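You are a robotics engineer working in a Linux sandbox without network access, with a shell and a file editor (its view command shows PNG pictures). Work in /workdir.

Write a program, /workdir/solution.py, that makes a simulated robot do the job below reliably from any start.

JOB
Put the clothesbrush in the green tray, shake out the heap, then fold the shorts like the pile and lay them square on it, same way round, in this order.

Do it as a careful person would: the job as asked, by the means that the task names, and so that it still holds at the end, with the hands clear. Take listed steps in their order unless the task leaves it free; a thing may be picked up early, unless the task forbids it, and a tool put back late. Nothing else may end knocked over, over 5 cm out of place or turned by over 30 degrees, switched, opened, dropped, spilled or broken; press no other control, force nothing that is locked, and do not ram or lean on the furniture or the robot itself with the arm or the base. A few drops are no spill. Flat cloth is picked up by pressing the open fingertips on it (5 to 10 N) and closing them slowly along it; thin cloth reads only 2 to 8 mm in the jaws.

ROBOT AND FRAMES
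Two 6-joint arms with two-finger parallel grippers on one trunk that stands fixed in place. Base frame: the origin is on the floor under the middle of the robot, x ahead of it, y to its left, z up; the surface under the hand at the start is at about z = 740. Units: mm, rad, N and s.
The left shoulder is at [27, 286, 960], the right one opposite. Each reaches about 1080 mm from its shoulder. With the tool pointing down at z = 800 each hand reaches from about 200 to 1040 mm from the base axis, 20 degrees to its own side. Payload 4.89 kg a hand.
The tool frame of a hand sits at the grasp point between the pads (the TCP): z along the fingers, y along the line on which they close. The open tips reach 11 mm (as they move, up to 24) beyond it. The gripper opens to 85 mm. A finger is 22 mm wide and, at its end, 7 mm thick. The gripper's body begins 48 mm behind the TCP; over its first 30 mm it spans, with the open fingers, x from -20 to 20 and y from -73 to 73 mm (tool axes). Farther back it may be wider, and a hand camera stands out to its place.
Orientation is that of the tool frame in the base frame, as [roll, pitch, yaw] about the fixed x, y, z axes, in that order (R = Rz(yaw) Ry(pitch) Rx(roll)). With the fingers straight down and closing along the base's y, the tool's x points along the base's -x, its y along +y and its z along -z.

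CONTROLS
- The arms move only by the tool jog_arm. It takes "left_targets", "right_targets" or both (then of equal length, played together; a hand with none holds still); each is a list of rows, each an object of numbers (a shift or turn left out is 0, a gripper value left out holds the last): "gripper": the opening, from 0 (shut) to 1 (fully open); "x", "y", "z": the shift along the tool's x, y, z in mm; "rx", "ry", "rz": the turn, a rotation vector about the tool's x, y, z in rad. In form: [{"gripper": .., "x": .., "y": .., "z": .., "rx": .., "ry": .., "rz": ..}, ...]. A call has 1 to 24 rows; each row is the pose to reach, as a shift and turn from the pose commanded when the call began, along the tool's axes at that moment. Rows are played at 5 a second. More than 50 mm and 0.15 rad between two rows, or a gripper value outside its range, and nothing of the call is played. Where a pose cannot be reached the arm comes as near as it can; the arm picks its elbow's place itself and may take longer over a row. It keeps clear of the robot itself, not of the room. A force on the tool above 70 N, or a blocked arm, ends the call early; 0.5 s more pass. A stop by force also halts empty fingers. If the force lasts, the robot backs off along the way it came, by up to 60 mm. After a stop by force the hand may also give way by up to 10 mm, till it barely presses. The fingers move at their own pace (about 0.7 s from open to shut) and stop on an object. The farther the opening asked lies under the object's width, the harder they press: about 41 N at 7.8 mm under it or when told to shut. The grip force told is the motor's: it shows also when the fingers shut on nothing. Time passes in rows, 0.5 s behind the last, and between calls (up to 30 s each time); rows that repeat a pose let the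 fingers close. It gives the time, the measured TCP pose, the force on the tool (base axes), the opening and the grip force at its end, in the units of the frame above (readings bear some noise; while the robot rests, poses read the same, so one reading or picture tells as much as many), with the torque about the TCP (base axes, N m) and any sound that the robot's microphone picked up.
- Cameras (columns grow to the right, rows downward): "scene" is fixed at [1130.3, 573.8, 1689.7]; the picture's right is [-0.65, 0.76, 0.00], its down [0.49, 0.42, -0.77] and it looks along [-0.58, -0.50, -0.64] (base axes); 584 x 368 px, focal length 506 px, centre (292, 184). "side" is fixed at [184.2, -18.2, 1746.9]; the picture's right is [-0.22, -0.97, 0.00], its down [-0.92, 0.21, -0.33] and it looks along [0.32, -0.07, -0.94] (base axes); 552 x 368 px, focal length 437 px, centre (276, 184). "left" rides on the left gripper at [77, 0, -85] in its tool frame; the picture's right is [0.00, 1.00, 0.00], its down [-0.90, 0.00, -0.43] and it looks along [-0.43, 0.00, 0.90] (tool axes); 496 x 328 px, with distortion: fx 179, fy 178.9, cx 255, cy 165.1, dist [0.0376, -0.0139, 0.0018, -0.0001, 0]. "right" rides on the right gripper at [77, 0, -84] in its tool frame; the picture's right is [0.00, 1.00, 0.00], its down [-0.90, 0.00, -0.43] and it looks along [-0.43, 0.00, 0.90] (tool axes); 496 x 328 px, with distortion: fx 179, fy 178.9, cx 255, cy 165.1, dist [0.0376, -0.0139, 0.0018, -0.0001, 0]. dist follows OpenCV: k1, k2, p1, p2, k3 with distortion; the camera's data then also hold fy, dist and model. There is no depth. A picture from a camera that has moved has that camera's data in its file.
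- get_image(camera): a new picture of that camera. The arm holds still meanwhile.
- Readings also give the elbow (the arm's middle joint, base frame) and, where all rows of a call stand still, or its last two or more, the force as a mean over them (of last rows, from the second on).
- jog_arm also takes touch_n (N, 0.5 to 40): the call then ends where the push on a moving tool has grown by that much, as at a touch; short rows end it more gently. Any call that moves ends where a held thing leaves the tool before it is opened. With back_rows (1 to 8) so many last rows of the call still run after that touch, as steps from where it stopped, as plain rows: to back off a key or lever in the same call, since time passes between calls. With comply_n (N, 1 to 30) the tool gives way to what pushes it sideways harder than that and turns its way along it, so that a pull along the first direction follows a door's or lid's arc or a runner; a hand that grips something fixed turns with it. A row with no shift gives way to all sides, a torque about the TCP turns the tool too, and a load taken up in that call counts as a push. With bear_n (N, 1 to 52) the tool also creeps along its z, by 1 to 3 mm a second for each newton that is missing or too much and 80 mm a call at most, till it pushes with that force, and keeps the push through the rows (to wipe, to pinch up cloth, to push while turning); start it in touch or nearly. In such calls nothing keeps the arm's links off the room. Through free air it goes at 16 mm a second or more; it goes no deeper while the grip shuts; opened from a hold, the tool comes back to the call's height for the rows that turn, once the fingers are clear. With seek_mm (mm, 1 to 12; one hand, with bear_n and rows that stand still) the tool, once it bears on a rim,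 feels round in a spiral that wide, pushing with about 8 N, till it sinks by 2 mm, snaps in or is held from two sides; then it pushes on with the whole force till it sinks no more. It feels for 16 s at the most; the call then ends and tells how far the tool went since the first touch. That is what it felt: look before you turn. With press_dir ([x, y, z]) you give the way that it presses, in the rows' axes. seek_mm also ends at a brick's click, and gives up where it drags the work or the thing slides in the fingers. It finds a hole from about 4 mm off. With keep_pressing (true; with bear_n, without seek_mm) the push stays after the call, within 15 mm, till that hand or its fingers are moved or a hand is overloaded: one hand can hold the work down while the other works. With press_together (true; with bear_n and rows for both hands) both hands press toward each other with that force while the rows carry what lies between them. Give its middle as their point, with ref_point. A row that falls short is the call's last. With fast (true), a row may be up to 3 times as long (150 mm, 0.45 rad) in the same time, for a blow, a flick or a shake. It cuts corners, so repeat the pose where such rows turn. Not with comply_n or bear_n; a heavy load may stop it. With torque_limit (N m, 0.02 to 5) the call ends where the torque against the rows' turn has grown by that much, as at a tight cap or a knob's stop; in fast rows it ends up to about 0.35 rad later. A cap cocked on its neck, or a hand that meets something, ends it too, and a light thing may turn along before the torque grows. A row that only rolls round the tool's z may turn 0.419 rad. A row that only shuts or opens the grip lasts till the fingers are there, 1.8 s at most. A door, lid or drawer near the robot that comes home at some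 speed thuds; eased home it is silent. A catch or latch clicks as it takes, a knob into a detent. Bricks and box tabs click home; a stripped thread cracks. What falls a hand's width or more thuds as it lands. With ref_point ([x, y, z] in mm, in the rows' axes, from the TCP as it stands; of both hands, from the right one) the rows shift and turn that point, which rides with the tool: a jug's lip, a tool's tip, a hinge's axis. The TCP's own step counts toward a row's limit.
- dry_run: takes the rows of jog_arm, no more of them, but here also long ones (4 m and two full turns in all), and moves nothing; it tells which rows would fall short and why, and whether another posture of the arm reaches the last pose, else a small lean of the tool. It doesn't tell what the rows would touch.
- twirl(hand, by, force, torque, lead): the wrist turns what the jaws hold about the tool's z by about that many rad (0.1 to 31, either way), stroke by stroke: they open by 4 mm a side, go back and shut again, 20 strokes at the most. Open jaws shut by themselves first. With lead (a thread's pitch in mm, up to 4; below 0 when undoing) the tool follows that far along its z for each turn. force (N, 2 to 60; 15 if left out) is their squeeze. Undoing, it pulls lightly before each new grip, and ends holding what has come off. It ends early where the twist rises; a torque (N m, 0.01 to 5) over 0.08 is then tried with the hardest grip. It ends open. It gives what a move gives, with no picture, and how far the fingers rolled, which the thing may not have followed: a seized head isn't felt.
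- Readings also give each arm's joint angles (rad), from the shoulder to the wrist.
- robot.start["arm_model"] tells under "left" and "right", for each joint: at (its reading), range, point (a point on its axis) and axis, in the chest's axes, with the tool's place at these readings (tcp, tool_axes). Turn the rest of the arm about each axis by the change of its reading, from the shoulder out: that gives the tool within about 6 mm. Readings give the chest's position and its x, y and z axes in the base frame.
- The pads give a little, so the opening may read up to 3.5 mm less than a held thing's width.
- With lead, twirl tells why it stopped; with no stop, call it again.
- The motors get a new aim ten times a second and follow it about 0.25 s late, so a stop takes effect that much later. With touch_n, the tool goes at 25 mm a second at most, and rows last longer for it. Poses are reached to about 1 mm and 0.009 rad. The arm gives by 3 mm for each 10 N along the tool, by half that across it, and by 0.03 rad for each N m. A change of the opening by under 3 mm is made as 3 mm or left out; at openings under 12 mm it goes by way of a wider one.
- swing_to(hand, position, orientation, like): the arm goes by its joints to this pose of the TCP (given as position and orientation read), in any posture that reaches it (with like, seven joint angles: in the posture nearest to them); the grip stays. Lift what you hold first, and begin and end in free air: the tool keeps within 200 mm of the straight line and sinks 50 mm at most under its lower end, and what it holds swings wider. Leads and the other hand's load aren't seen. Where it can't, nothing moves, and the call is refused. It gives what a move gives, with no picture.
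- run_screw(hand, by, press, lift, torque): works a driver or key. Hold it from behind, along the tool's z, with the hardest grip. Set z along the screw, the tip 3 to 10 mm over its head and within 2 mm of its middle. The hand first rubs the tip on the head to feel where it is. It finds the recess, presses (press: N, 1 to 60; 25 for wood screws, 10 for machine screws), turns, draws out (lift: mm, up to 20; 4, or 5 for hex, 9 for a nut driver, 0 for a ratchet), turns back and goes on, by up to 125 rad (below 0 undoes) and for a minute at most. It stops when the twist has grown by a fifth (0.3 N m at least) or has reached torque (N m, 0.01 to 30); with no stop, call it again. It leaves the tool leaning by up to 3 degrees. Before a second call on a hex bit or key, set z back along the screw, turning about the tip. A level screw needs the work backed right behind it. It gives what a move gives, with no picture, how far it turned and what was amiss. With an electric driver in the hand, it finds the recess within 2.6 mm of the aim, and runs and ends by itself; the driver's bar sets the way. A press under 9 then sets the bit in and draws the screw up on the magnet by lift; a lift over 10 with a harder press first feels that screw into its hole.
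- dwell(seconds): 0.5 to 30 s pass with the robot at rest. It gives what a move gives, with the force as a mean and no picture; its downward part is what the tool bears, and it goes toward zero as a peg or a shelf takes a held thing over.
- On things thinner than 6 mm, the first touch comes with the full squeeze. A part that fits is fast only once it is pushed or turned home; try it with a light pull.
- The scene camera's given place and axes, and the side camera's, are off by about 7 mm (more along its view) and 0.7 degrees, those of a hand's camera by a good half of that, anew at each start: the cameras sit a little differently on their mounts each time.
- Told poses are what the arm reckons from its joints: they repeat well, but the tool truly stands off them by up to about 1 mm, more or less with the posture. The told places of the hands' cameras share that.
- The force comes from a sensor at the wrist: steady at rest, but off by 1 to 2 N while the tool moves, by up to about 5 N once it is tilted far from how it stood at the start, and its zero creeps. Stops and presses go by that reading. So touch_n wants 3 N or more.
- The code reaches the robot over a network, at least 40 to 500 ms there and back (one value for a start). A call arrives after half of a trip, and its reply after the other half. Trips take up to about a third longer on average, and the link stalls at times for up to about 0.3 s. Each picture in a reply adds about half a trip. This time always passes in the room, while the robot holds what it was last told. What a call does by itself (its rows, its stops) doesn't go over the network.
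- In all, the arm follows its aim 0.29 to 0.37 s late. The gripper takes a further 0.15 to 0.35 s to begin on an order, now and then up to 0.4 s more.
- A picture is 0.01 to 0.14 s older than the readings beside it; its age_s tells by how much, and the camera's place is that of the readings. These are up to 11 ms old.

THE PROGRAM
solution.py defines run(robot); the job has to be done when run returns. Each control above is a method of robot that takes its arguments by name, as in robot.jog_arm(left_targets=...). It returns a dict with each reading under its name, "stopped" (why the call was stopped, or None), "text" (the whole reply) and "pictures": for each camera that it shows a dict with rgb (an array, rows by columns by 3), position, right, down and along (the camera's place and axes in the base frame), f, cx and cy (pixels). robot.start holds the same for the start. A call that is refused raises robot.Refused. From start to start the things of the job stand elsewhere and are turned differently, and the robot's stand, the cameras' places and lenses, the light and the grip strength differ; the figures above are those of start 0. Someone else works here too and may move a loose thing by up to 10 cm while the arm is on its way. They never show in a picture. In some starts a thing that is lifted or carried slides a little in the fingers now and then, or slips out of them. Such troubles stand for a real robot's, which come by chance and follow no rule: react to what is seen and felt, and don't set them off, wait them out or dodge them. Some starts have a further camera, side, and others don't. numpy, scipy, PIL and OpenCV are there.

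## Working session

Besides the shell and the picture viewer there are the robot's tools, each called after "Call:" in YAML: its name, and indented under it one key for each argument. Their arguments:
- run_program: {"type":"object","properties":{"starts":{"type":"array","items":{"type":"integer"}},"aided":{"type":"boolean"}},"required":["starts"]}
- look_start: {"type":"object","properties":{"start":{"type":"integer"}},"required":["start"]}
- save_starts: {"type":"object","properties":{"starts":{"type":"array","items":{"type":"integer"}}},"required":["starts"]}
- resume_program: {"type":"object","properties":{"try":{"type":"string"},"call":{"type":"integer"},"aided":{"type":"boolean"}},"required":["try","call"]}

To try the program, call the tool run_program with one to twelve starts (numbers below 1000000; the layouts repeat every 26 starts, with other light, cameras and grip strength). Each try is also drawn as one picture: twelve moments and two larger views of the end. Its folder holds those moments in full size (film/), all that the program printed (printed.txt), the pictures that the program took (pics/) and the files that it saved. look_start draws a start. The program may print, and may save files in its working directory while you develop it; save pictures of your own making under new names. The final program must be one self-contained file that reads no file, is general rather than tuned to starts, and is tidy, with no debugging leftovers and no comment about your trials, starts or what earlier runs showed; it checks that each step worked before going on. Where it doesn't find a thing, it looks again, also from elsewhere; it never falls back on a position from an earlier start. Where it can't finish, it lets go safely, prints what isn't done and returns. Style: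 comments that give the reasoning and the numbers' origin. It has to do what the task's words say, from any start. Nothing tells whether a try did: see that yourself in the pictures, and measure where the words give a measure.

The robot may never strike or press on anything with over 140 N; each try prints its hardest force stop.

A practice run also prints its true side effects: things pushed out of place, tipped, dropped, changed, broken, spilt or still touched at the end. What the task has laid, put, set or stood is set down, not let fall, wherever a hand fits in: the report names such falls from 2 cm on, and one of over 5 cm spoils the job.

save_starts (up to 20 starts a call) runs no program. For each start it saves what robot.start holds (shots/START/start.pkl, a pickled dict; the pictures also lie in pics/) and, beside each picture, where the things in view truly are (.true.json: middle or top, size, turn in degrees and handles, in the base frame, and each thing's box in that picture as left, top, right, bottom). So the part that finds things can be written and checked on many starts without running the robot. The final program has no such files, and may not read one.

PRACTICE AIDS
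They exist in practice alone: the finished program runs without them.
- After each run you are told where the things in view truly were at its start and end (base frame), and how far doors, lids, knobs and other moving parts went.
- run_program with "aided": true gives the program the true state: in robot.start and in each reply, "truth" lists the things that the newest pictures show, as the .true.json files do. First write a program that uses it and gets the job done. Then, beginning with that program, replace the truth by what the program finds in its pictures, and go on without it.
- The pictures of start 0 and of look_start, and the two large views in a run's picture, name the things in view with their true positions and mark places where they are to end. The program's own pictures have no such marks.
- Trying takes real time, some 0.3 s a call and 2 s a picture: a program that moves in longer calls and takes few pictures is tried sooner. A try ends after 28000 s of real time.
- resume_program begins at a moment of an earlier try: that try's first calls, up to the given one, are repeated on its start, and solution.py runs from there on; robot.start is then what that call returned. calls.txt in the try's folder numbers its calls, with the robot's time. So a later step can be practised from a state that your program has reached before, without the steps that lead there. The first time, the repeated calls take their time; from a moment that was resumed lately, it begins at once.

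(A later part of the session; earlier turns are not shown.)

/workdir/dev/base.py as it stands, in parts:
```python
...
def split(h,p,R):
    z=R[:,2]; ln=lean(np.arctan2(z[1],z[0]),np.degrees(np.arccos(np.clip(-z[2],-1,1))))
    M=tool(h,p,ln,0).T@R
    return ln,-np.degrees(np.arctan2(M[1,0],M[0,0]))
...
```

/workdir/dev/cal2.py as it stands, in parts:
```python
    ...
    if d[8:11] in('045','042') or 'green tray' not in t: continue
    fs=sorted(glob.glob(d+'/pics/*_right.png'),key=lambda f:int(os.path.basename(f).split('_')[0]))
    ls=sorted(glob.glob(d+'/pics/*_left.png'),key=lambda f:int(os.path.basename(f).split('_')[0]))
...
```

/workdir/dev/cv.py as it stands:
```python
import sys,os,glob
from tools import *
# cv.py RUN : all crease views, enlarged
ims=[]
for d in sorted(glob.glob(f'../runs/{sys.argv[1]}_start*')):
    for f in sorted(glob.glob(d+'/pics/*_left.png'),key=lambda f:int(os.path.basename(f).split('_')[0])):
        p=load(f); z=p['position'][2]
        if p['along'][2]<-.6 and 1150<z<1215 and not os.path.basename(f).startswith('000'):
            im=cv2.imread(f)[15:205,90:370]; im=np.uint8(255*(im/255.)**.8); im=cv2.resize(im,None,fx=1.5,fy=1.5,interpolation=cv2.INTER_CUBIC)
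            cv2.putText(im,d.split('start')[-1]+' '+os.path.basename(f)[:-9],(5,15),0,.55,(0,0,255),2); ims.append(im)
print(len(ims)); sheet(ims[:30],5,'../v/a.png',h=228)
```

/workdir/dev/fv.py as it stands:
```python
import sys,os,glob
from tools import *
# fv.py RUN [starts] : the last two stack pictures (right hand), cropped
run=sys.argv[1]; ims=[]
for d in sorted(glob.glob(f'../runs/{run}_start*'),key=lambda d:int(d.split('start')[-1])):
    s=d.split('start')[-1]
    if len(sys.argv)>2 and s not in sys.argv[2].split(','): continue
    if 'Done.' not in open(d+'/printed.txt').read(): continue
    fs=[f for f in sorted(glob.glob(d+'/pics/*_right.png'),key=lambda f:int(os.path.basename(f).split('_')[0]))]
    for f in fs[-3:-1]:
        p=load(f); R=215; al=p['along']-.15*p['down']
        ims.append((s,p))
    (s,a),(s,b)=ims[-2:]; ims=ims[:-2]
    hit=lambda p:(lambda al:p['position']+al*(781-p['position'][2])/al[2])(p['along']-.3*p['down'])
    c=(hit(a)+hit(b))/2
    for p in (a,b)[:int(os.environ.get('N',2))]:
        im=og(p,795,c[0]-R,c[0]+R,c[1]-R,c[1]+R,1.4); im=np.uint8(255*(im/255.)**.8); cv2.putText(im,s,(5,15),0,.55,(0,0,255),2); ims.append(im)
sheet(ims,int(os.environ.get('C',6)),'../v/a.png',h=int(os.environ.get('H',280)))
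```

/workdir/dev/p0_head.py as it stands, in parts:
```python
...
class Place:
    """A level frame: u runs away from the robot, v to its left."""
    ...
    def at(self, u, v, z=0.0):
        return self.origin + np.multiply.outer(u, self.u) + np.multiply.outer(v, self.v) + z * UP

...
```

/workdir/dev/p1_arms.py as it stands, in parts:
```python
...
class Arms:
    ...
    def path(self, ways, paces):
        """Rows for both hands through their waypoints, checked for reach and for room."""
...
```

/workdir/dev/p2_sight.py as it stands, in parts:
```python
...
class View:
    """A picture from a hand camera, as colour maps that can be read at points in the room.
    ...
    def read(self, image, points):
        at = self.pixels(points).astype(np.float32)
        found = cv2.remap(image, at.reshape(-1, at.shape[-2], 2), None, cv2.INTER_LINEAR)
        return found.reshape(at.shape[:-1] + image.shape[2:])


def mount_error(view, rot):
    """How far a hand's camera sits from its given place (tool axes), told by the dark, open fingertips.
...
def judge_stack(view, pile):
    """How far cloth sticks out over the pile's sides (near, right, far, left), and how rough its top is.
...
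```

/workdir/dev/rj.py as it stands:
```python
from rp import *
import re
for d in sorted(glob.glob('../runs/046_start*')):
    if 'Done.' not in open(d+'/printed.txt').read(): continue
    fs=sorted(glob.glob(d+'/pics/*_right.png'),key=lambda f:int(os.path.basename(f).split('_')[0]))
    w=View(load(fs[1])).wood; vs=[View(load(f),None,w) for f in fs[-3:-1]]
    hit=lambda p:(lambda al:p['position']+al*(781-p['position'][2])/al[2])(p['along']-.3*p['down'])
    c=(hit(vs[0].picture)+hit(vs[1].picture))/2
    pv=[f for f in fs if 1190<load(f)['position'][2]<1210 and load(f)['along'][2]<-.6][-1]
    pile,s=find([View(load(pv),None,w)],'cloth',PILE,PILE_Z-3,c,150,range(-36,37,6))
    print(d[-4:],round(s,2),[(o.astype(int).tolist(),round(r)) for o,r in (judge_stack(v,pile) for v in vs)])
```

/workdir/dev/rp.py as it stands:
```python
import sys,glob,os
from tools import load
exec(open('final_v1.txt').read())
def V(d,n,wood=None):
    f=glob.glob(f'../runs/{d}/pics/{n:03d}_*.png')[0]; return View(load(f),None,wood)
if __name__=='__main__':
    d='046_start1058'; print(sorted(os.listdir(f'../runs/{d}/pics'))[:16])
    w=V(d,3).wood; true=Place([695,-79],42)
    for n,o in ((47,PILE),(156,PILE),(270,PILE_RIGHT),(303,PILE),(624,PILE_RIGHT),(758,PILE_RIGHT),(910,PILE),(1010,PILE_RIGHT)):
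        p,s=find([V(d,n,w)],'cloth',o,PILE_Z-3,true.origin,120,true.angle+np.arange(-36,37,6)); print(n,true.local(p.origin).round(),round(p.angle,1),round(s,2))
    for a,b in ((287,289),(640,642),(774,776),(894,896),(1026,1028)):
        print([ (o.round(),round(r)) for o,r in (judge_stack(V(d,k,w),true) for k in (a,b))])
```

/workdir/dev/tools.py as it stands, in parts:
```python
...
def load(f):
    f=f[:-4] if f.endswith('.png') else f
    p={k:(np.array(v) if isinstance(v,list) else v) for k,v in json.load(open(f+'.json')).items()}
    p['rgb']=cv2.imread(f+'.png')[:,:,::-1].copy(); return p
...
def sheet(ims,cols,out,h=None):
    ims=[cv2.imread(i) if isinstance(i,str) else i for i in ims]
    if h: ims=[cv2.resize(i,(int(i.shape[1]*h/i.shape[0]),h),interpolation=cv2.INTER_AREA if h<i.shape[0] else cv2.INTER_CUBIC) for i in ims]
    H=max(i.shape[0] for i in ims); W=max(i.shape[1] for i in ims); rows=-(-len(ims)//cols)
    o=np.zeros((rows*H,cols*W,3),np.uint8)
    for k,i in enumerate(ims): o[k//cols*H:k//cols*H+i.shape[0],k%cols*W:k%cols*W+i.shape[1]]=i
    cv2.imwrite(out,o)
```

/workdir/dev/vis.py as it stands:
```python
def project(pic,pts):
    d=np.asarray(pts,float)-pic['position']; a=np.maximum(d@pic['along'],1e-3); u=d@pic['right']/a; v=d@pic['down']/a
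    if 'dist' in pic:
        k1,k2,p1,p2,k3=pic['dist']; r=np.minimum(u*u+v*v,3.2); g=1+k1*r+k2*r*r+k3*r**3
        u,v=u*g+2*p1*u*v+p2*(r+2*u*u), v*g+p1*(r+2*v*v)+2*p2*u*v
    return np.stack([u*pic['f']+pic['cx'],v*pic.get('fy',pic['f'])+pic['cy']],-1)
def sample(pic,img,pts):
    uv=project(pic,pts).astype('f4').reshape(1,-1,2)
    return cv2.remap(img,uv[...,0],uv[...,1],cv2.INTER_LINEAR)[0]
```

Call:
run_program:
  starts: [2081,2083,2085,2086,2087,2088,2090,2094,2095,2097,2098,2099]

```text
start 2081: the program ran to its end; ended at 699 s after 342 calls; force stops 0; side effects: none; picture: runs/047_start2081/film.png
truly, at the start (base frame, mm): clothesbrush middle [710.0, 10.0, 757.0], turned 92.0 degrees; brush tray top [436.0, -320.0, 744.0], turned 92.0 degrees; blue work shorts middle [574.0, 322.0, 773.0], its own corners (two of the hem, then the upper outer ends) [[622.0, 344.0, 742.0], [509.0, 352.0, 741.0], [520.0, 358.0, 769.0], [566.0, 385.0, 742.0]], the middle of its top edge [481.0, 311.0, 788.0], 21% lying open; folded blue shorts middle [496.0, -60.0, 773.0], turned 90.0 degrees; folded blue shorts middle [504.0, -60.0, 757.0], turned 87.0 degrees; plywood board middle [492.0, -66.0, 744.0], turned 88.0 degrees; green tray middle [436.0, -320.0, 751.0], turned 92.0 degrees
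truly, at the end (base frame, mm): clothesbrush middle [435.0, -321.0, 761.0], turned 1.0 degrees; brush tray top [436.0, -320.0, 744.0], turned 92.0 degrees; blue work shorts middle [514.0, -83.0, 790.0], its own corners (two of the hem, then the upper outer ends) [[438.0, 76.0, 792.0], [471.0, 91.0, 783.0], [361.0, -28.0, 800.0], [365.0, -58.0, 796.0]], the middle of its top edge [357.0, -203.0, 797.0], 33% lying open
Done.

start 2083: the program ran to its end; ended at 276 s after 137 calls; force stops 0; side effects: none; picture: runs/047_start2083/film.png
truly, at the start (base frame, mm): clothesbrush middle [713.0, -106.0, 757.0], turned 91.0 degrees; brush tray top [412.0, -363.0, 744.0], turned 81.0 degrees; blue work shorts middle [562.0, 247.0, 773.0], its own corners (two of the hem, then the upper outer ends) [[514.0, 226.0, 742.0], [627.0, 217.0, 741.0], [616.0, 212.0, 769.0], [571.0, 184.0, 742.0]], the middle of its top edge [655.0, 259.0, 788.0], 21% lying open; folded blue shorts middle [490.0, -93.0, 773.0], turned 88.0 degrees; folded blue shorts middle [499.0, -94.0, 757.0], turned 86.0 degrees; plywood board middle [486.0, -98.0, 744.0], turned 87.0 degrees; green tray middle [412.0, -363.0, 751.0], turned 81.0 degrees
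truly, at the end (base frame, mm): clothesbrush middle [414.0, -366.0, 761.0], turned -9.0 degrees; brush tray top [412.0, -363.0, 744.0], turned 81.0 degrees; blue work shorts middle [497.0, -110.0, 791.0], its own corners (two of the hem, then the upper outer ends) [[417.0, 47.0, 795.0], [433.0, 53.0, 781.0], [364.0, -53.0, 814.0], [342.0, -68.0, 792.0]], the middle of its top edge [356.0, -228.0, 799.0], 30% lying open; green tray middle [412.0, -363.0, 751.0], turned 81.0 degrees
Done.

start 2085: the program ran to its end; ended at 690 s after 362 calls; force stops 0; side effects: none; picture: runs/047_start2085/film.png
truly, at the start (base frame, mm): clothesbrush middle [812.0, -51.0, 757.0], turned 104.0 degrees; brush tray top [593.0, -349.0, 744.0], turned 85.0 degrees; blue work shorts middle [659.0, 211.0, 773.0], its own corners (two of the hem, then the upper outer ends) [[650.0, 158.0, 741.0], [767.0, 163.0, 741.0], [781.0, 272.0, 743.0], [632.0, 299.0, 743.0]], the middle of its top edge [737.0, 227.0, 741.0], 18% lying open; green tray middle [593.0, -349.0, 751.0], turned 85.0 degrees; folded blue shorts middle [589.0, -93.0, 773.0], turned 94.0 degrees; folded blue shorts middle [596.0, -93.0, 757.0], turned 91.0 degrees; plywood board middle [585.0, -99.0, 744.0], turned 93.0 degrees
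truly, at the end (base frame, mm): clothesbrush middle [592.0, -350.0, 761.0], turned -5.0 degrees; brush tray top [593.0, -349.0, 744.0], turned 85.0 degrees; blue work shorts middle [606.0, -112.0, 790.0], its own corners (two of the hem, then the upper outer ends) [[511.0, 40.0, 792.0], [528.0, 55.0, 794.0], [458.0, -79.0, 806.0], [451.0, -101.0, 796.0]], the middle of its top edge [482.0, -241.0, 795.0], 31% lying open
Done.

start 2086: the program ran to its end; ended at 282 s after 152 calls; force stops 0; side effects: none; picture: runs/047_start2086/film.png
truly, at the start (base frame, mm): clothesbrush middle [814.0, -39.0, 757.0], turned 83.0 degrees; brush tray top [543.0, -305.0, 744.0], turned 78.0 degrees; blue work shorts middle [677.0, 309.0, 773.0], its own corners (two of the hem, then the upper outer ends) [[686.0, 361.0, 741.0], [570.0, 356.0, 741.0], [555.0, 248.0, 743.0], [704.0, 221.0, 743.0]], the middle of its top edge [599.0, 292.0, 741.0], 18% lying open; folded blue shorts middle [597.0, -6.0, 773.0], turned 97.0 degrees; folded blue shorts middle [603.0, -8.0, 757.0], turned 94.0 degrees; plywood board middle [593.0, -11.0, 744.0], turned 96.0 degrees; green tray middle [543.0, -305.0, 751.0], turned 78.0 degrees
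truly, at the end (base frame, mm): clothesbrush middle [539.0, -307.0, 764.0], turned -13.0 degrees; brush tray top [543.0, -305.0, 744.0], turned 78.0 degrees; blue work shorts middle [604.0, -29.0, 790.0], its own corners (two of the hem, then the upper outer ends) [[527.0, 125.0, 782.0], [504.0, 132.0, 807.0], [445.0, -6.0, 792.0], [464.0, -22.0, 810.0]], the middle of its top edge [480.0, -189.0, 788.0], 31% lying open
Done.

start 2087: the program ran to its end; ended at 1313 s after 605 calls; force stops 0; side effects: none; picture: runs/047_start2087/film.png
truly, at the start (base frame, mm): clothesbrush middle [857.0, 26.0, 757.0], turned 89.0 degrees; brush tray top [609.0, -279.0, 744.0], turned 86.0 degrees; blue work shorts middle [709.0, 361.0, 773.0], its own corners (two of the hem, then the upper outer ends) [[700.0, 308.0, 741.0], [817.0, 313.0, 741.0], [831.0, 422.0, 743.0], [682.0, 449.0, 743.0]], the middle of its top edge [787.0, 377.0, 741.0], 18% lying open; green tray middle [609.0, -279.0, 751.0], turned 86.0 degrees; folded blue shorts middle [648.0, 12.0, 773.0], turned 90.0 degrees; folded blue shorts middle [656.0, 13.0, 757.0], turned 87.0 degrees; plywood board middle [644.0, 6.0, 744.0], turned 89.0 degrees
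truly, at the end (base frame, mm): clothesbrush middle [630.0, -282.0, 761.0], turned -5.0 degrees; brush tray top [609.0, -279.0, 744.0], turned 86.0 degrees; blue work shorts middle [663.0, 0.0, 791.0], its own corners (two of the hem, then the upper outer ends) [[622.0, 155.0, 782.0], [594.0, 180.0, 767.0], [514.0, 55.0, 795.0], [533.0, 26.0, 812.0]], the middle of its top edge [511.0, -119.0, 786.0], 31% lying open
Done.

start 2088: the program ran to its end; ended at 326 s after 136 calls; force stops 0; side effects: none; picture: runs/047_start2088/film.png
truly, at the start (base frame, mm): clothesbrush middle [716.0, 100.0, 757.0], turned 78.0 degrees; brush tray top [441.0, -223.0, 744.0], turned 74.0 degrees; blue work shorts middle [562.0, 348.0, 773.0], its own corners (two of the hem, then the upper outer ends) [[514.0, 326.0, 742.0], [627.0, 317.0, 741.0], [616.0, 312.0, 769.0], [570.0, 285.0, 742.0]], the middle of its top edge [655.0, 359.0, 788.0], 21% lying open; folded blue shorts middle [473.0, 55.0, 773.0], turned 91.0 degrees; folded blue shorts middle [481.0, 57.0, 757.0], turned 89.0 degrees; plywood board middle [469.0, 49.0, 744.0], turned 90.0 degrees; green tray middle [441.0, -223.0, 751.0], turned 74.0 degrees
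truly, at the end (base frame, mm): clothesbrush middle [440.0, -223.0, 761.0], turned -16.0 degrees; brush tray top [441.0, -223.0, 744.0], turned 74.0 degrees; blue work shorts middle [483.0, 36.0, 791.0], its own corners (two of the hem, then the upper outer ends) [[400.0, 198.0, 793.0], [417.0, 206.0, 782.0], [345.0, 75.0, 811.0], [329.0, 65.0, 792.0]], the middle of its top edge [357.0, -102.0, 795.0], 31% lying open
Done.

start 2090: the program ran to its end; ended at 592 s after 300 calls; force stops 0; side effects: none; picture: runs/047_start2090/film.png
truly, at the start (base frame, mm): clothesbrush middle [855.0, -214.0, 757.0], turned 94.0 degrees; brush tray top [589.0, -463.0, 744.0], turned 78.0 degrees; blue work shorts middle [709.0, 161.0, 773.0], its own corners (two of the hem, then the upper outer ends) [[700.0, 108.0, 741.0], [817.0, 113.0, 741.0], [831.0, 222.0, 743.0], [682.0, 249.0, 743.0]], the middle of its top edge [787.0, 177.0, 741.0], 18% lying open; green tray middle [589.0, -463.0, 751.0], turned 78.0 degrees; folded blue shorts middle [641.0, -191.0, 773.0], turned 94.0 degrees; folded blue shorts middle [648.0, -191.0, 757.0], turned 91.0 degrees; plywood board middle [637.0, -196.0, 744.0], turned 93.0 degrees
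truly, at the end (base frame, mm): clothesbrush middle [589.0, -465.0, 761.0], turned -12.0 degrees; brush tray top [589.0, -463.0, 744.0], turned 78.0 degrees; blue work shorts middle [659.0, -196.0, 792.0], its own corners (two of the hem, then the upper outer ends) [[568.0, -43.0, 790.0], [585.0, -36.0, 782.0], [518.0, -168.0, 821.0], [504.0, -161.0, 793.0]], the middle of its top edge [520.0, -310.0, 801.0], 29% lying open
Done.

start 2094: the program ran to its end; ended at 722 s after 332 calls; force stops 0; side effects: none; picture: runs/047_start2094/film.png
truly, at the start (base frame, mm): clothesbrush middle [712.0, -119.0, 757.0], turned 95.0 degrees; brush tray top [447.0, -485.0, 744.0], turned 76.0 degrees; blue work shorts middle [577.0, 159.0, 773.0], its own corners (two of the hem, then the upper outer ends) [[586.0, 211.0, 741.0], [469.0, 206.0, 741.0], [455.0, 98.0, 743.0], [604.0, 71.0, 743.0]], the middle of its top edge [499.0, 143.0, 741.0], 18% lying open; folded blue shorts middle [493.0, -197.0, 773.0], turned 87.0 degrees; folded blue shorts middle [502.0, -200.0, 757.0], turned 84.0 degrees; plywood board middle [489.0, -203.0, 744.0], turned 86.0 degrees; green tray middle [447.0, -485.0, 751.0], turned 76.0 degrees
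truly, at the end (base frame, mm): clothesbrush middle [447.0, -488.0, 761.0], turned -14.0 degrees; brush tray top [447.0, -485.0, 744.0], turned 76.0 degrees; blue work shorts middle [505.0, -223.0, 791.0], its own corners (two of the hem, then the upper outer ends) [[432.0, -55.0, 792.0], [453.0, -45.0, 783.0], [368.0, -172.0, 815.0], [351.0, -186.0, 792.0]], the middle of its top edge [355.0, -321.0, 808.0], 30% lying open; green tray middle [447.0, -485.0, 751.0], turned 76.0 degrees
Done.

start 2095: the program ran to its end; ended at 271 s after 136 calls; force stops 0; side effects: none; picture: runs/047_start2095/film.png
truly, at the start (base frame, mm): clothesbrush middle [797.0, -6.0, 757.0], turned 95.0 degrees; brush tray top [562.0, -307.0, 744.0], turned 119.0 degrees; blue work shorts middle [650.0, 457.0, 736.0], its own corners (two of the hem, then the upper outer ends) [[827.0, 224.0, 742.0], [832.0, 233.0, 748.0], [404.0, 479.0, 752.0], [402.0, 475.0, 744.0]], the middle of its top edge [459.0, 590.0, 638.0], 46% lying open; folded blue shorts middle [589.0, -1.0, 773.0], turned 94.0 degrees; folded blue shorts middle [597.0, -1.0, 757.0], turned 91.0 degrees; plywood board middle [586.0, -7.0, 744.0], turned 92.0 degrees; green tray middle [562.0, -307.0, 751.0], turned 119.0 degrees
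truly, at the end (base frame, mm): clothesbrush middle [564.0, -306.0, 761.0], turned 29.0 degrees; brush tray top [562.0, -307.0, 744.0], turned 119.0 degrees; blue work shorts middle [604.0, -11.0, 790.0], its own corners (two of the hem, then the upper outer ends) [[534.0, 158.0, 775.0], [516.0, 167.0, 780.0], [453.0, 24.0, 793.0], [463.0, 30.0, 803.0]], the middle of its top edge [465.0, -155.0, 794.0], 31% lying open
Done.

start 2097: the program ran to its end; ended at 557 s after 241 calls; force stops 0; side effects: none; picture: runs/047_start2097/film.png
truly, at the start (base frame, mm): clothesbrush middle [861.0, 15.0, 757.0], turned 68.0 degrees; brush tray top [629.0, -305.0, 744.0], turned 90.0 degrees; blue work shorts middle [712.0, 297.0, 773.0], its own corners (two of the hem, then the upper outer ends) [[664.0, 276.0, 742.0], [777.0, 267.0, 741.0], [766.0, 262.0, 769.0], [721.0, 234.0, 742.0]], the middle of its top edge [805.0, 309.0, 788.0], 21% lying open; folded blue shorts middle [626.0, -61.0, 773.0], turned 92.0 degrees; folded blue shorts middle [634.0, -59.0, 757.0], turned 90.0 degrees; plywood board middle [622.0, -66.0, 744.0], turned 91.0 degrees; green tray middle [629.0, -305.0, 751.0], turned 90.0 degrees
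truly, at the end (base frame, mm): clothesbrush middle [628.0, -305.0, 761.0], turned -1.0 degrees; brush tray top [629.0, -305.0, 744.0], turned 90.0 degrees; blue work shorts middle [642.0, -86.0, 790.0], its own corners (two of the hem, then the upper outer ends) [[563.0, 76.0, 778.0], [565.0, 75.0, 793.0], [473.0, -76.0, 790.0], [505.0, -33.0, 792.0]], the middle of its top edge [499.0, -206.0, 797.0], 31% lying open
Done.

start 2098: the program ran to its end; ended at 433 s after 194 calls; force stops 0; side effects: none; picture: runs/047_start2098/film.png
truly, at the start (base frame, mm): clothesbrush middle [836.0, 109.0, 757.0], turned 124.0 degrees; brush tray top [898.0, -299.0, 744.0], turned 113.0 degrees; blue work shorts middle [531.0, 209.0, 773.0], its own corners (two of the hem, then the upper outer ends) [[550.0, 259.0, 742.0], [464.0, 185.0, 741.0], [468.0, 196.0, 769.0], [481.0, 248.0, 742.0]], the middle of its top edge [474.0, 136.0, 788.0], 21% lying open; folded blue shorts middle [695.0, -79.0, 773.0], turned 132.0 degrees; folded blue shorts middle [703.0, -75.0, 757.0], turned 130.0 degrees; plywood board middle [695.0, -86.0, 744.0], turned 131.0 degrees; green tray middle [898.0, -299.0, 751.0], turned 113.0 degrees
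truly, at the end (base frame, mm): clothesbrush middle [902.0, -302.0, 761.0], turned -157.0 degrees; brush tray top [898.0, -299.0, 744.0], turned 113.0 degrees; blue work shorts middle [712.0, -87.0, 791.0], its own corners (two of the hem, then the upper outer ends) [[546.0, -3.0, 785.0], [539.0, -15.0, 801.0], [573.0, -164.0, 790.0], [589.0, -157.0, 820.0]], the middle of its top edge [701.0, -284.0, 799.0], 31% lying open
Done.

start 2099: the program ran to its end; ended at 235 s after 127 calls; force stops 0; side effects: none; picture: runs/047_start2099/film.png
truly, at the start (base frame, mm): clothesbrush middle [699.0, -115.0, 757.0], turned 79.0 degrees; brush tray top [441.0, -450.0, 744.0], turned 84.0 degrees; blue work shorts middle [577.0, 209.0, 773.0], its own corners (two of the hem, then the upper outer ends) [[586.0, 261.0, 741.0], [470.0, 256.0, 741.0], [455.0, 148.0, 743.0], [604.0, 121.0, 743.0]], the middle of its top edge [499.0, 193.0, 741.0], 18% lying open; folded blue shorts middle [478.0, -150.0, 773.0], turned 90.0 degrees; folded blue shorts middle [486.0, -148.0, 757.0], turned 88.0 degrees; plywood board middle [474.0, -155.0, 744.0], turned 89.0 degrees; green tray middle [441.0, -450.0, 751.0], turned 84.0 degrees
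truly, at the end (base frame, mm): clothesbrush middle [440.0, -451.0, 761.0], turned -7.0 degrees; brush tray top [441.0, -450.0, 744.0], turned 84.0 degrees; blue work shorts middle [487.0, -171.0, 791.0], its own corners (two of the hem, then the upper outer ends) [[424.0, -4.0, 783.0], [387.0, -23.0, 782.0], [331.0, -136.0, 792.0], [347.0, -145.0, 817.0]], the middle of its top edge [348.0, -315.0, 801.0], 32% lying open; green tray middle [441.0, -450.0, 751.0], turned 84.0 degrees
Done.
```

```bash
cd /workdir/dev; C=6 H=290 python3 fv.py 047; sed -i 's/046_start/047_start/' rj.py; sed -i "s/final_v1.txt/final_v2.txt/" rp.py; python3 rj.py
```

```text
2081 0.78 [([6, 1, 7, 5], 9), ([6, 9, 5, -1], 12)]
2083 0.82 [([12, -1, 1, -9], 17), ([14, 1, 1, -5], 19)]
2085 0.8 [([0, 1, 3, -7], 23), ([-2, 5, 5, -5], 10)]
2086 0.83 [([8, 9, -7, -1], 11), ([10, 5, -7, -7], 9)]
2087 0.83 [([2, 1, 5, 7], 22), ([4, -1, 7, 11], 13)]
2088 0.82 [([6, 1, -3, -5], 9), ([4, 1, -1, -7], 13)]
2090 0.77 [([-2, -1, 5, -1], 121), ([0, -11, 7, -1], 10)]
2094 0.78 [([4, -1, 3, -11], 15), ([6, 7, 3, -7], 15)]
2095 0.8 [([0, -1, 5, 11], 9), ([0, -7, 3, 13], 6)]
2097 0.82 [([10, 5, 5, -21], 11), ([12, 3, 3, -3], 9)]
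2098 0.78 [([4, 5, -11, -7], 18), ([4, 3, -9, -7], 18)]
2099 0.79 [([6, 9, 3, -7], 14), ([10, 17, 1, -7], 14)]
```

View /workdir/v/a.png

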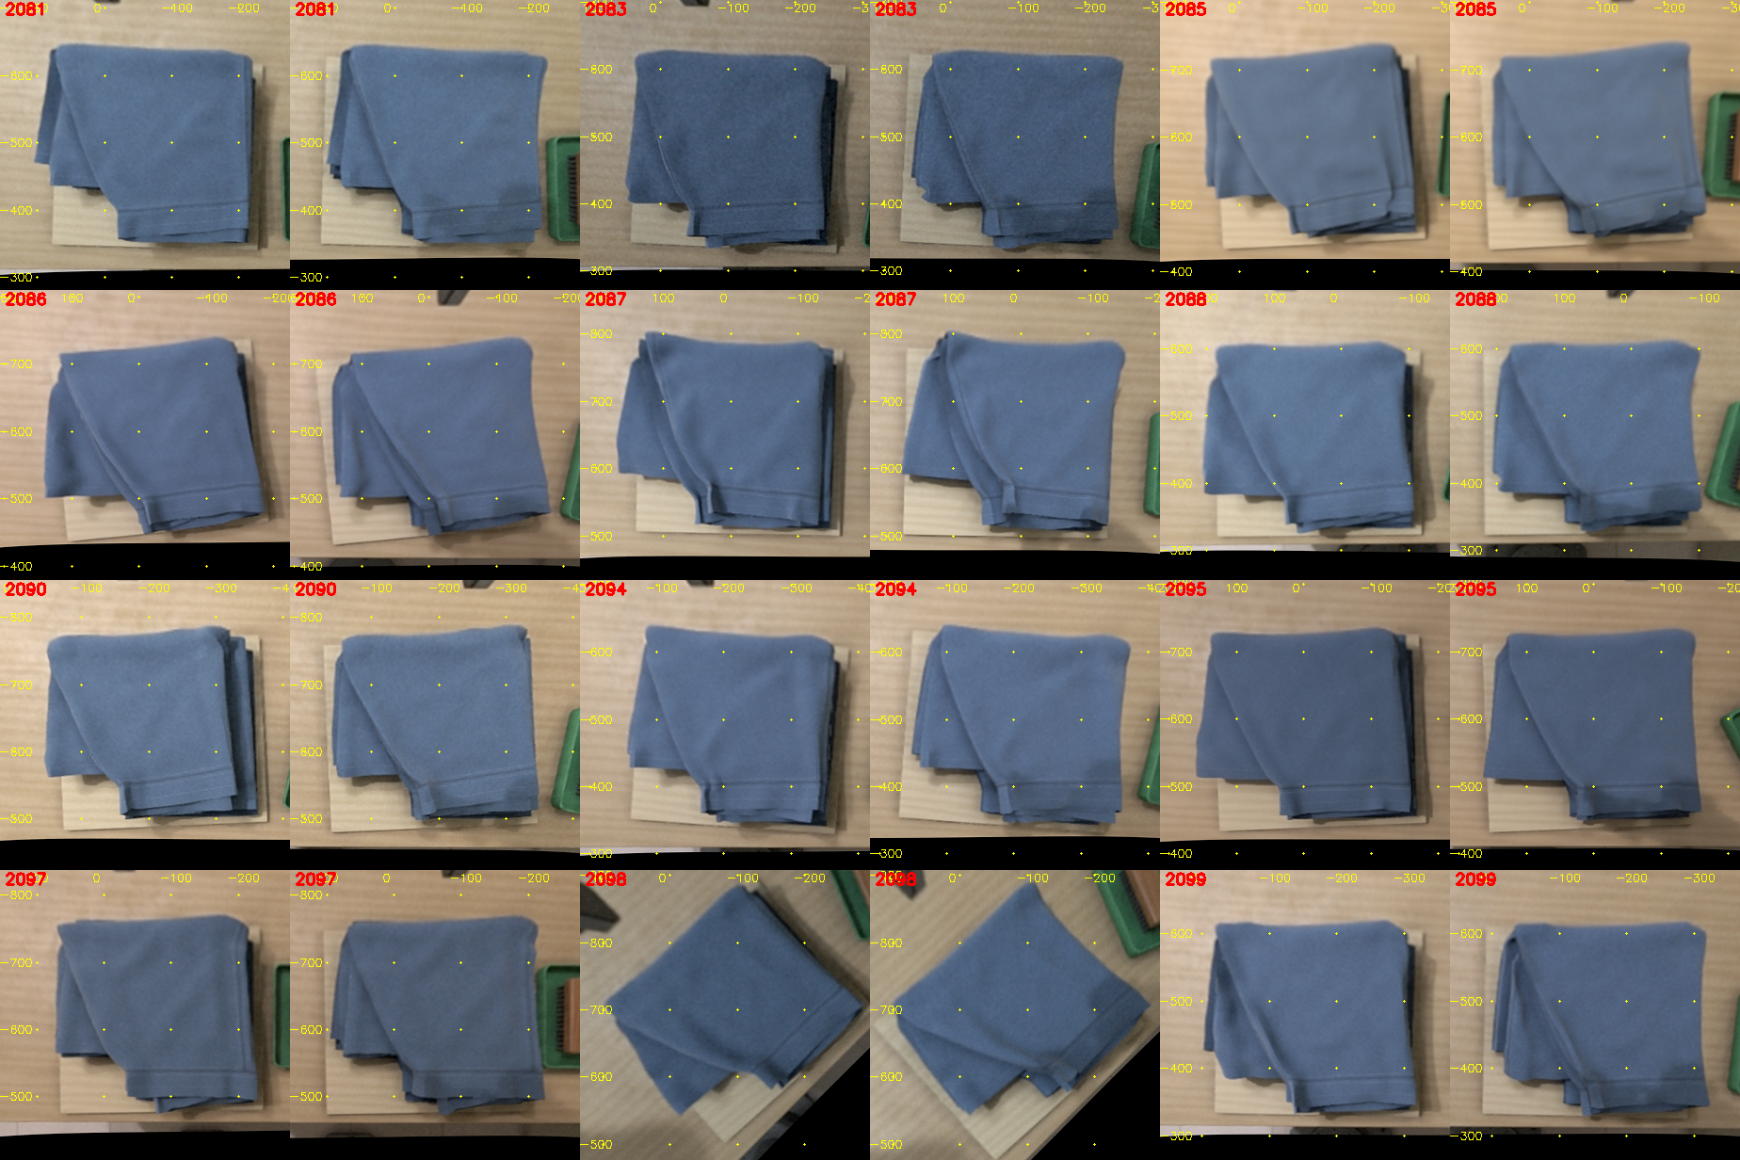

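```bash
cd /workdir/dev; cat > tc.py <<'E'
import numpy as np
D={2081:((496,-60,90),(514,-83),[(438,76,792),(471,91,783),(361,-28,800),(365,-58,796),(357,-203,797)]),
2083:((490,-93,88),(497,-110),[(417,47,795),(433,53,781),(364,-53,814),(342,-68,792),(356,-228,799)]),
2085:((589,-93,94),(606,-112),[(511,40,792),(528,55,794),(458,-79,806),(451,-101,796),(482,-241,795)]),
2086:((597,-6,97),(604,-29),[(527,125,782),(504,132,807),(445,-6,792),(464,-22,810),(480,-189,788)]),
2087:((648,12,90),(663,0),[(622,155,782),(594,180,767),(514,55,795),(533,26,812),(511,-119,786)]),
2088:((473,55,91),(483,36),[(400,198,793),(417,206,782),(345,75,811),(329,65,792),(357,-102,795)]),
2090:((641,-191,94),(659,-196),[(568,-43,790),(585,-36,782),(518,-168,821),(504,-161,793),(520,-310,801)]),
2094:((493,-197,87),(505,-223),[(432,-55,792),(453,-45,783),(368,-172,815),(351,-186,792),(355,-321,808)]),
2095:((589,-1,94),(604,-11),[(534,158,775),(516,167,780),(453,24,793),(463,30,803),(465,-155,794)]),
2097:((626,-61,92),(642,-86),[(563,76,778),(565,75,793),(473,-76,790),(505,-33,792),(499,-206,797)]),
2098:((695,-79,132),(712,-87),[(546,-3,785),(539,-15,801),(573,-164,790),(589,-157,820),(701,-284,799)]),
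2099:((478,-150,90),(487,-171),[(424,-4,783),(387,-23,782),(331,-136,792),(347,-145,817),(348,-315,801)])}
for k,(p,m,c) in D.items():
    a=np.radians(p[2]-90); R=np.array([[np.cos(a),np.sin(a)],[-np.sin(a),np.cos(a)]])
    L=lambda q:(R@(np.array(q[:2])-p[:2])).round().astype(int).tolist()
    print(k,'mid',L(m),'hems',L(c[0]),L(c[1]),'waist',L(c[2]),L(c[3]),'topmid',L(c[4]))
E
python3 tc.py; python3 - <<'E'
import json
for n in (0,3,10):
    for t in json.load(open(f'/workdir/shots/{n}/pics/000_scene.true.json'))['things']:
        if 'folded' in t['name']: print(n,{k:v for k,v in t.items() if k!='box'})
E
```

```text
2081 mid [18, -23] hems [-58, 136] [-25, 151] waist [-135, 32] [-131, 2] topmid [-139, -143]
2083 mid [8, -17] hems [-78, 137] [-62, 144] waist [-127, 36] [-149, 20] topmid [-129, -140]
2085 mid [16, -20] hems [-69, 138] [-51, 152] waist [-130, 23] [-138, 2] topmid [-117, -140]
2086 mid [4, -24] hems [-54, 139] [-75, 148] waist [-151, 19] [-134, 0] topmid [-138, -167]
2087 mid [15, -12] hems [-26, 143] [-54, 168] waist [-134, 43] [-115, 14] topmid [-137, -131]
2088 mid [10, -19] hems [-70, 144] [-53, 152] waist [-128, 22] [-144, 13] topmid [-119, -155]
2090 mid [18, -6] hems [-62, 153] [-45, 159] waist [-121, 32] [-135, 39] topmid [-129, -110]
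2094 mid [13, -25] hems [-68, 139] [-48, 150] waist [-126, 18] [-142, 4] topmid [-131, -131]
2095 mid [14, -11] hems [-44, 162] [-61, 173] waist [-134, 34] [-124, 40] topmid [-134, -145]
2097 mid [15, -26] hems [-58, 139] [-56, 138] waist [-153, -10] [-120, 32] topmid [-132, -140]
2098 mid [7, -17] hems [-60, 156] [-73, 152] waist [-148, 18] [-131, 13] topmid [-133, -156]
2099 mid [9, -21] hems [-54, 146] [-91, 127] waist [-147, 14] [-131, 5] topmid [-130, -165]
0 {'name': 'folded blue shorts', 'centre': [481.0, -135.0, 773.0], 'size': [317.0, 278.0, 16.0], 'yaw': 90.0, 'tilt': 0, 'foot_top_z': [765.0, 781.0]}
0 {'name': 'folded blue shorts', 'centre': [490.0, -133.0, 757.0], 'size': [317.0, 278.0, 16.0], 'yaw': 88.0, 'tilt': 0, 'foot_top_z': [746.0, 767.0]}
3 {'name': 'folded blue shorts', 'centre': [490.0, -93.0, 773.0], 'size': [317.0, 278.0, 16.0], 'yaw': 88.0, 'tilt': 0, 'foot_top_z': [765.0, 781.0]}
3 {'name': 'folded blue shorts', 'centre': [499.0, -94.0, 757.0], 'size': [317.0, 278.0, 16.0], 'yaw': 86.0, 'tilt': 0, 'foot_top_z': [746.0, 767.0]}
10 {'name': 'folded blue shorts', 'centre': [641.0, -191.0, 773.0], 'size': [317.0, 278.0, 16.0], 'yaw': 94.0, 'tilt': 0, 'foot_top_z': [765.0, 781.0]}
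10 {'name': 'folded blue shorts', 'centre': [648.0, -191.0, 757.0], 'size': [317.0, 278.0, 16.0], 'yaw': 91.0, 'tilt': 0, 'foot_top_z': [746.0, 767.0]}
```

View /workdir/runs/047_start2090/film.png

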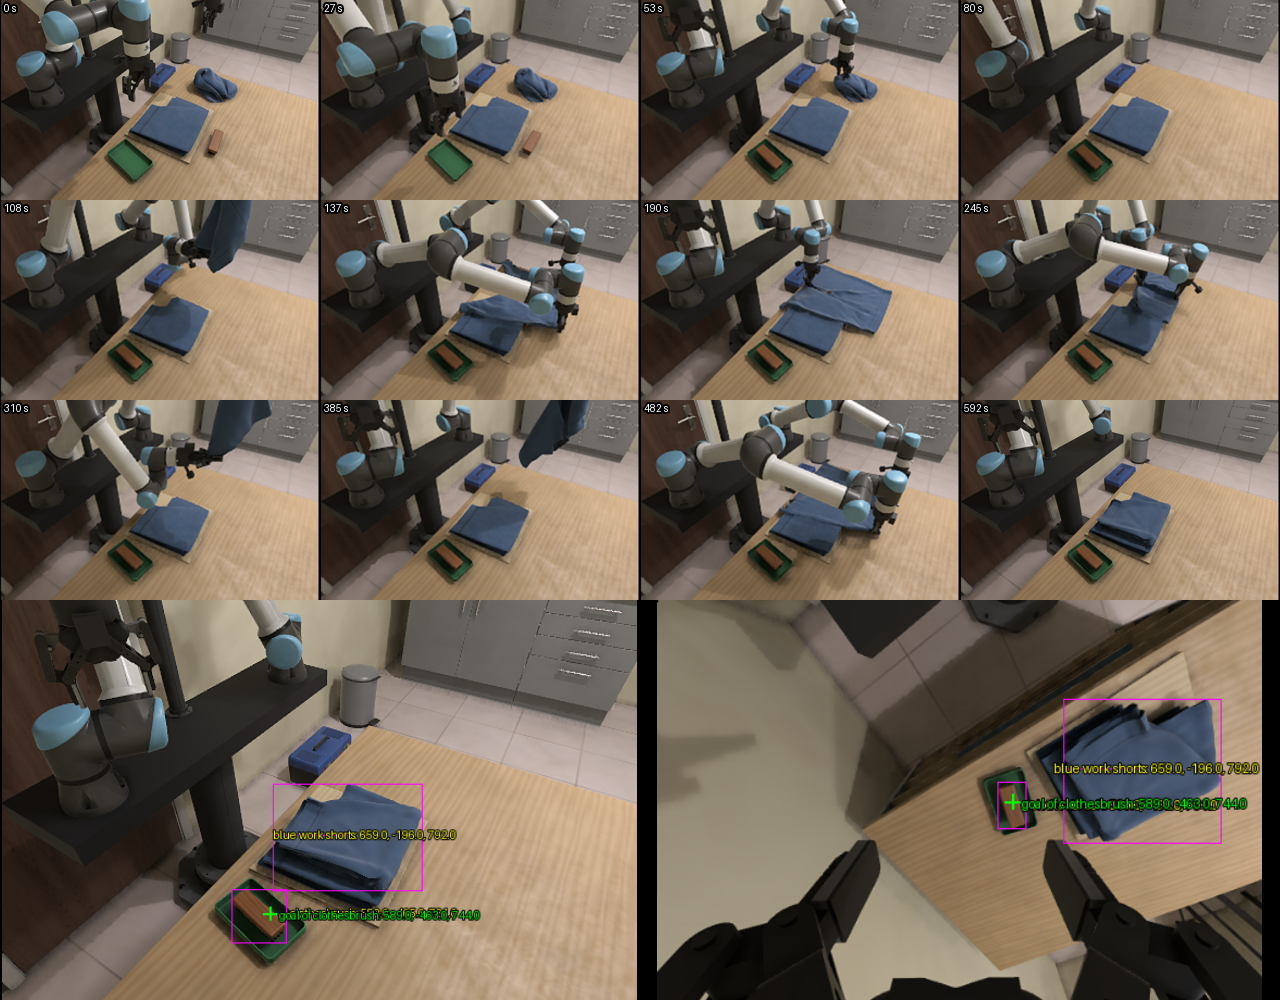

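```bash
cd /workdir/dev; cat > r47.py <<'E'
from rp import *
from tools import og, sheet
from stats import truth as true_of
def rot_of(p):
    y=p['right']; x=-.9022*p['down']-.4313*p['along']; return np.c_[x,y,np.cross(x,y)]
ims=[]
for d in sorted(glob.glob(f'../runs/{sys.argv[1]}_start*')):
    s=int(d.split('start')[-1]); t=true_of(s%26)['folded blue shorts']; true=Place(t['centre'],t['yaw']-90)
    fs=sorted(glob.glob(d+'/pics/*_right.png'),key=lambda f:int(os.path.basename(f).split('_')[0]))
    v=View(load(fs[1])); w=v.wood; e=mount_error(v,rot_of(v.picture))
    L=[(int(os.path.basename(f).split('_')[0]),json.load(open(f[:-4]+'.json')),f) for f in fs]
    L=[(n,load(f)) for n,p,f in L if 1130<p['position'][2]<1215 and p['along'][2]<-.6]
    def mk(x):
        v=View(x,None,w); v.eye=v.eye+rot_of(x)@e; return v
    prs=[(a,p,q) for (a,p),(b,q) in zip(L,L[1:]) if b-a<=3 and abs(p['position'][2]-q['position'][2])<25 and np.linalg.norm(p['position']-q['position'])>200]
    for k,(a,p,q) in enumerate(prs):
        r=[judge_stack(mk(x),true) for x in (p,q)]; (R,_),(Lf,_)=r
        print(s,a,'FINAL' if k==len(prs)-1 else 'rej  ',[(R[0]+Lf[0])/2,R[1],(R[2]+Lf[2])/2,Lf[3]],[round(k) for o,k in r])
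        if (k<len(prs)-1)==(len(sys.argv)<3):
          for x in (p,q)[:int(os.environ.get('N',2))]:
            pts=true.at(*np.mgrid[210:-210:-1.2,210:-210:-1.2],791)
            im=mk(x).read(np.ascontiguousarray(x['rgb'][...,::-1]),pts); im=np.uint8(255*(im/255.)**.8)
            f=lambda u,v:(int((210-v)/1.2),int((210-u)/1.2))
            cv2.rectangle(im,f(139,158.5),f(-139,-158.5),(0,0,255),1)
            cv2.putText(im,f'{s} {a}',(5,15),0,.55,(0,0,255),2); ims.append(im)
sheet(ims,int(os.environ.get('C',4)),'../v/a.png',h=int(os.environ.get('H',350)))
E
sed -i 's/^import sys,glob,os/import sys,glob,os,json/' rp.py; python3 r47.py 047 | sed 's/np.float64//g'; cp ../v/a.png ../v/b.png; python3 cv.py 047
```

```text
2081 146 rej   [(5.0), (11.0), (-7.0), (-5.0)] [8, 10]
2081 269 rej   [(17.0), (3.0), (-6.0), (-5.0)] [33, 15]
2081 385 FINAL [(4.0), (3.0), (8.0), (1.0)] [9, 12]
2083 163 FINAL [(14.0), (3.0), (-5.0), (-7.0)] [12, 16]
2085 207 rej   [(12.0), (21.0), (-6.0), (-7.0)] [9, 9]
2085 403 FINAL [(2.0), (3.0), (-1.0), (-7.0)] [21, 9]
2086 179 FINAL [(12.0), (9.0), (-9.0), (-9.0)] [11, 9]
2087 186 rej   [(5.0), (5.0), (2.0), (17.0)] [15, 10]
2087 333 rej   [(2.0), (9.0), (6.0), (-9.0)] [31, 29]
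2087 546 rej   [(2.0), (13.0), (6.0), (-9.0)] [19, 27]
2087 658 FINAL [(2.0), (5.0), (9.0), (9.0)] [24, 16]
2088 165 FINAL [(7.0), (1.0), (-6.0), (-7.0)] [8, 9]
2090 159 rej   [(17.0), (27.0), (-3.0), (-7.0)] [21, 14]
2090 339 FINAL [(3.0), (7.0), (-1.0), (-5.0)] [119, 9]
2094 187 rej   [(27.0), (61.0), (-5.0), (-9.0)] [10, 13]
2094 375 FINAL [(3.0), (5.0), (-1.0), (-9.0)] [13, 14]
2095 162 FINAL [(0.0), (3.0), (4.0), (13.0)] [7, 6]
2097 158 rej   [(25.0), (3.0), (-5.0), (-5.0)] [10, 8]
2097 278 FINAL [(17.0), (3.0), (-2.0), (-1.0)] [11, 9]
2098 227 FINAL [(8.0), (5.0), (-13.0), (-5.0)] [18, 17]
2099 150 FINAL [(6.0), (9.0), (-4.0), (-9.0)] [20, 14]
22
```

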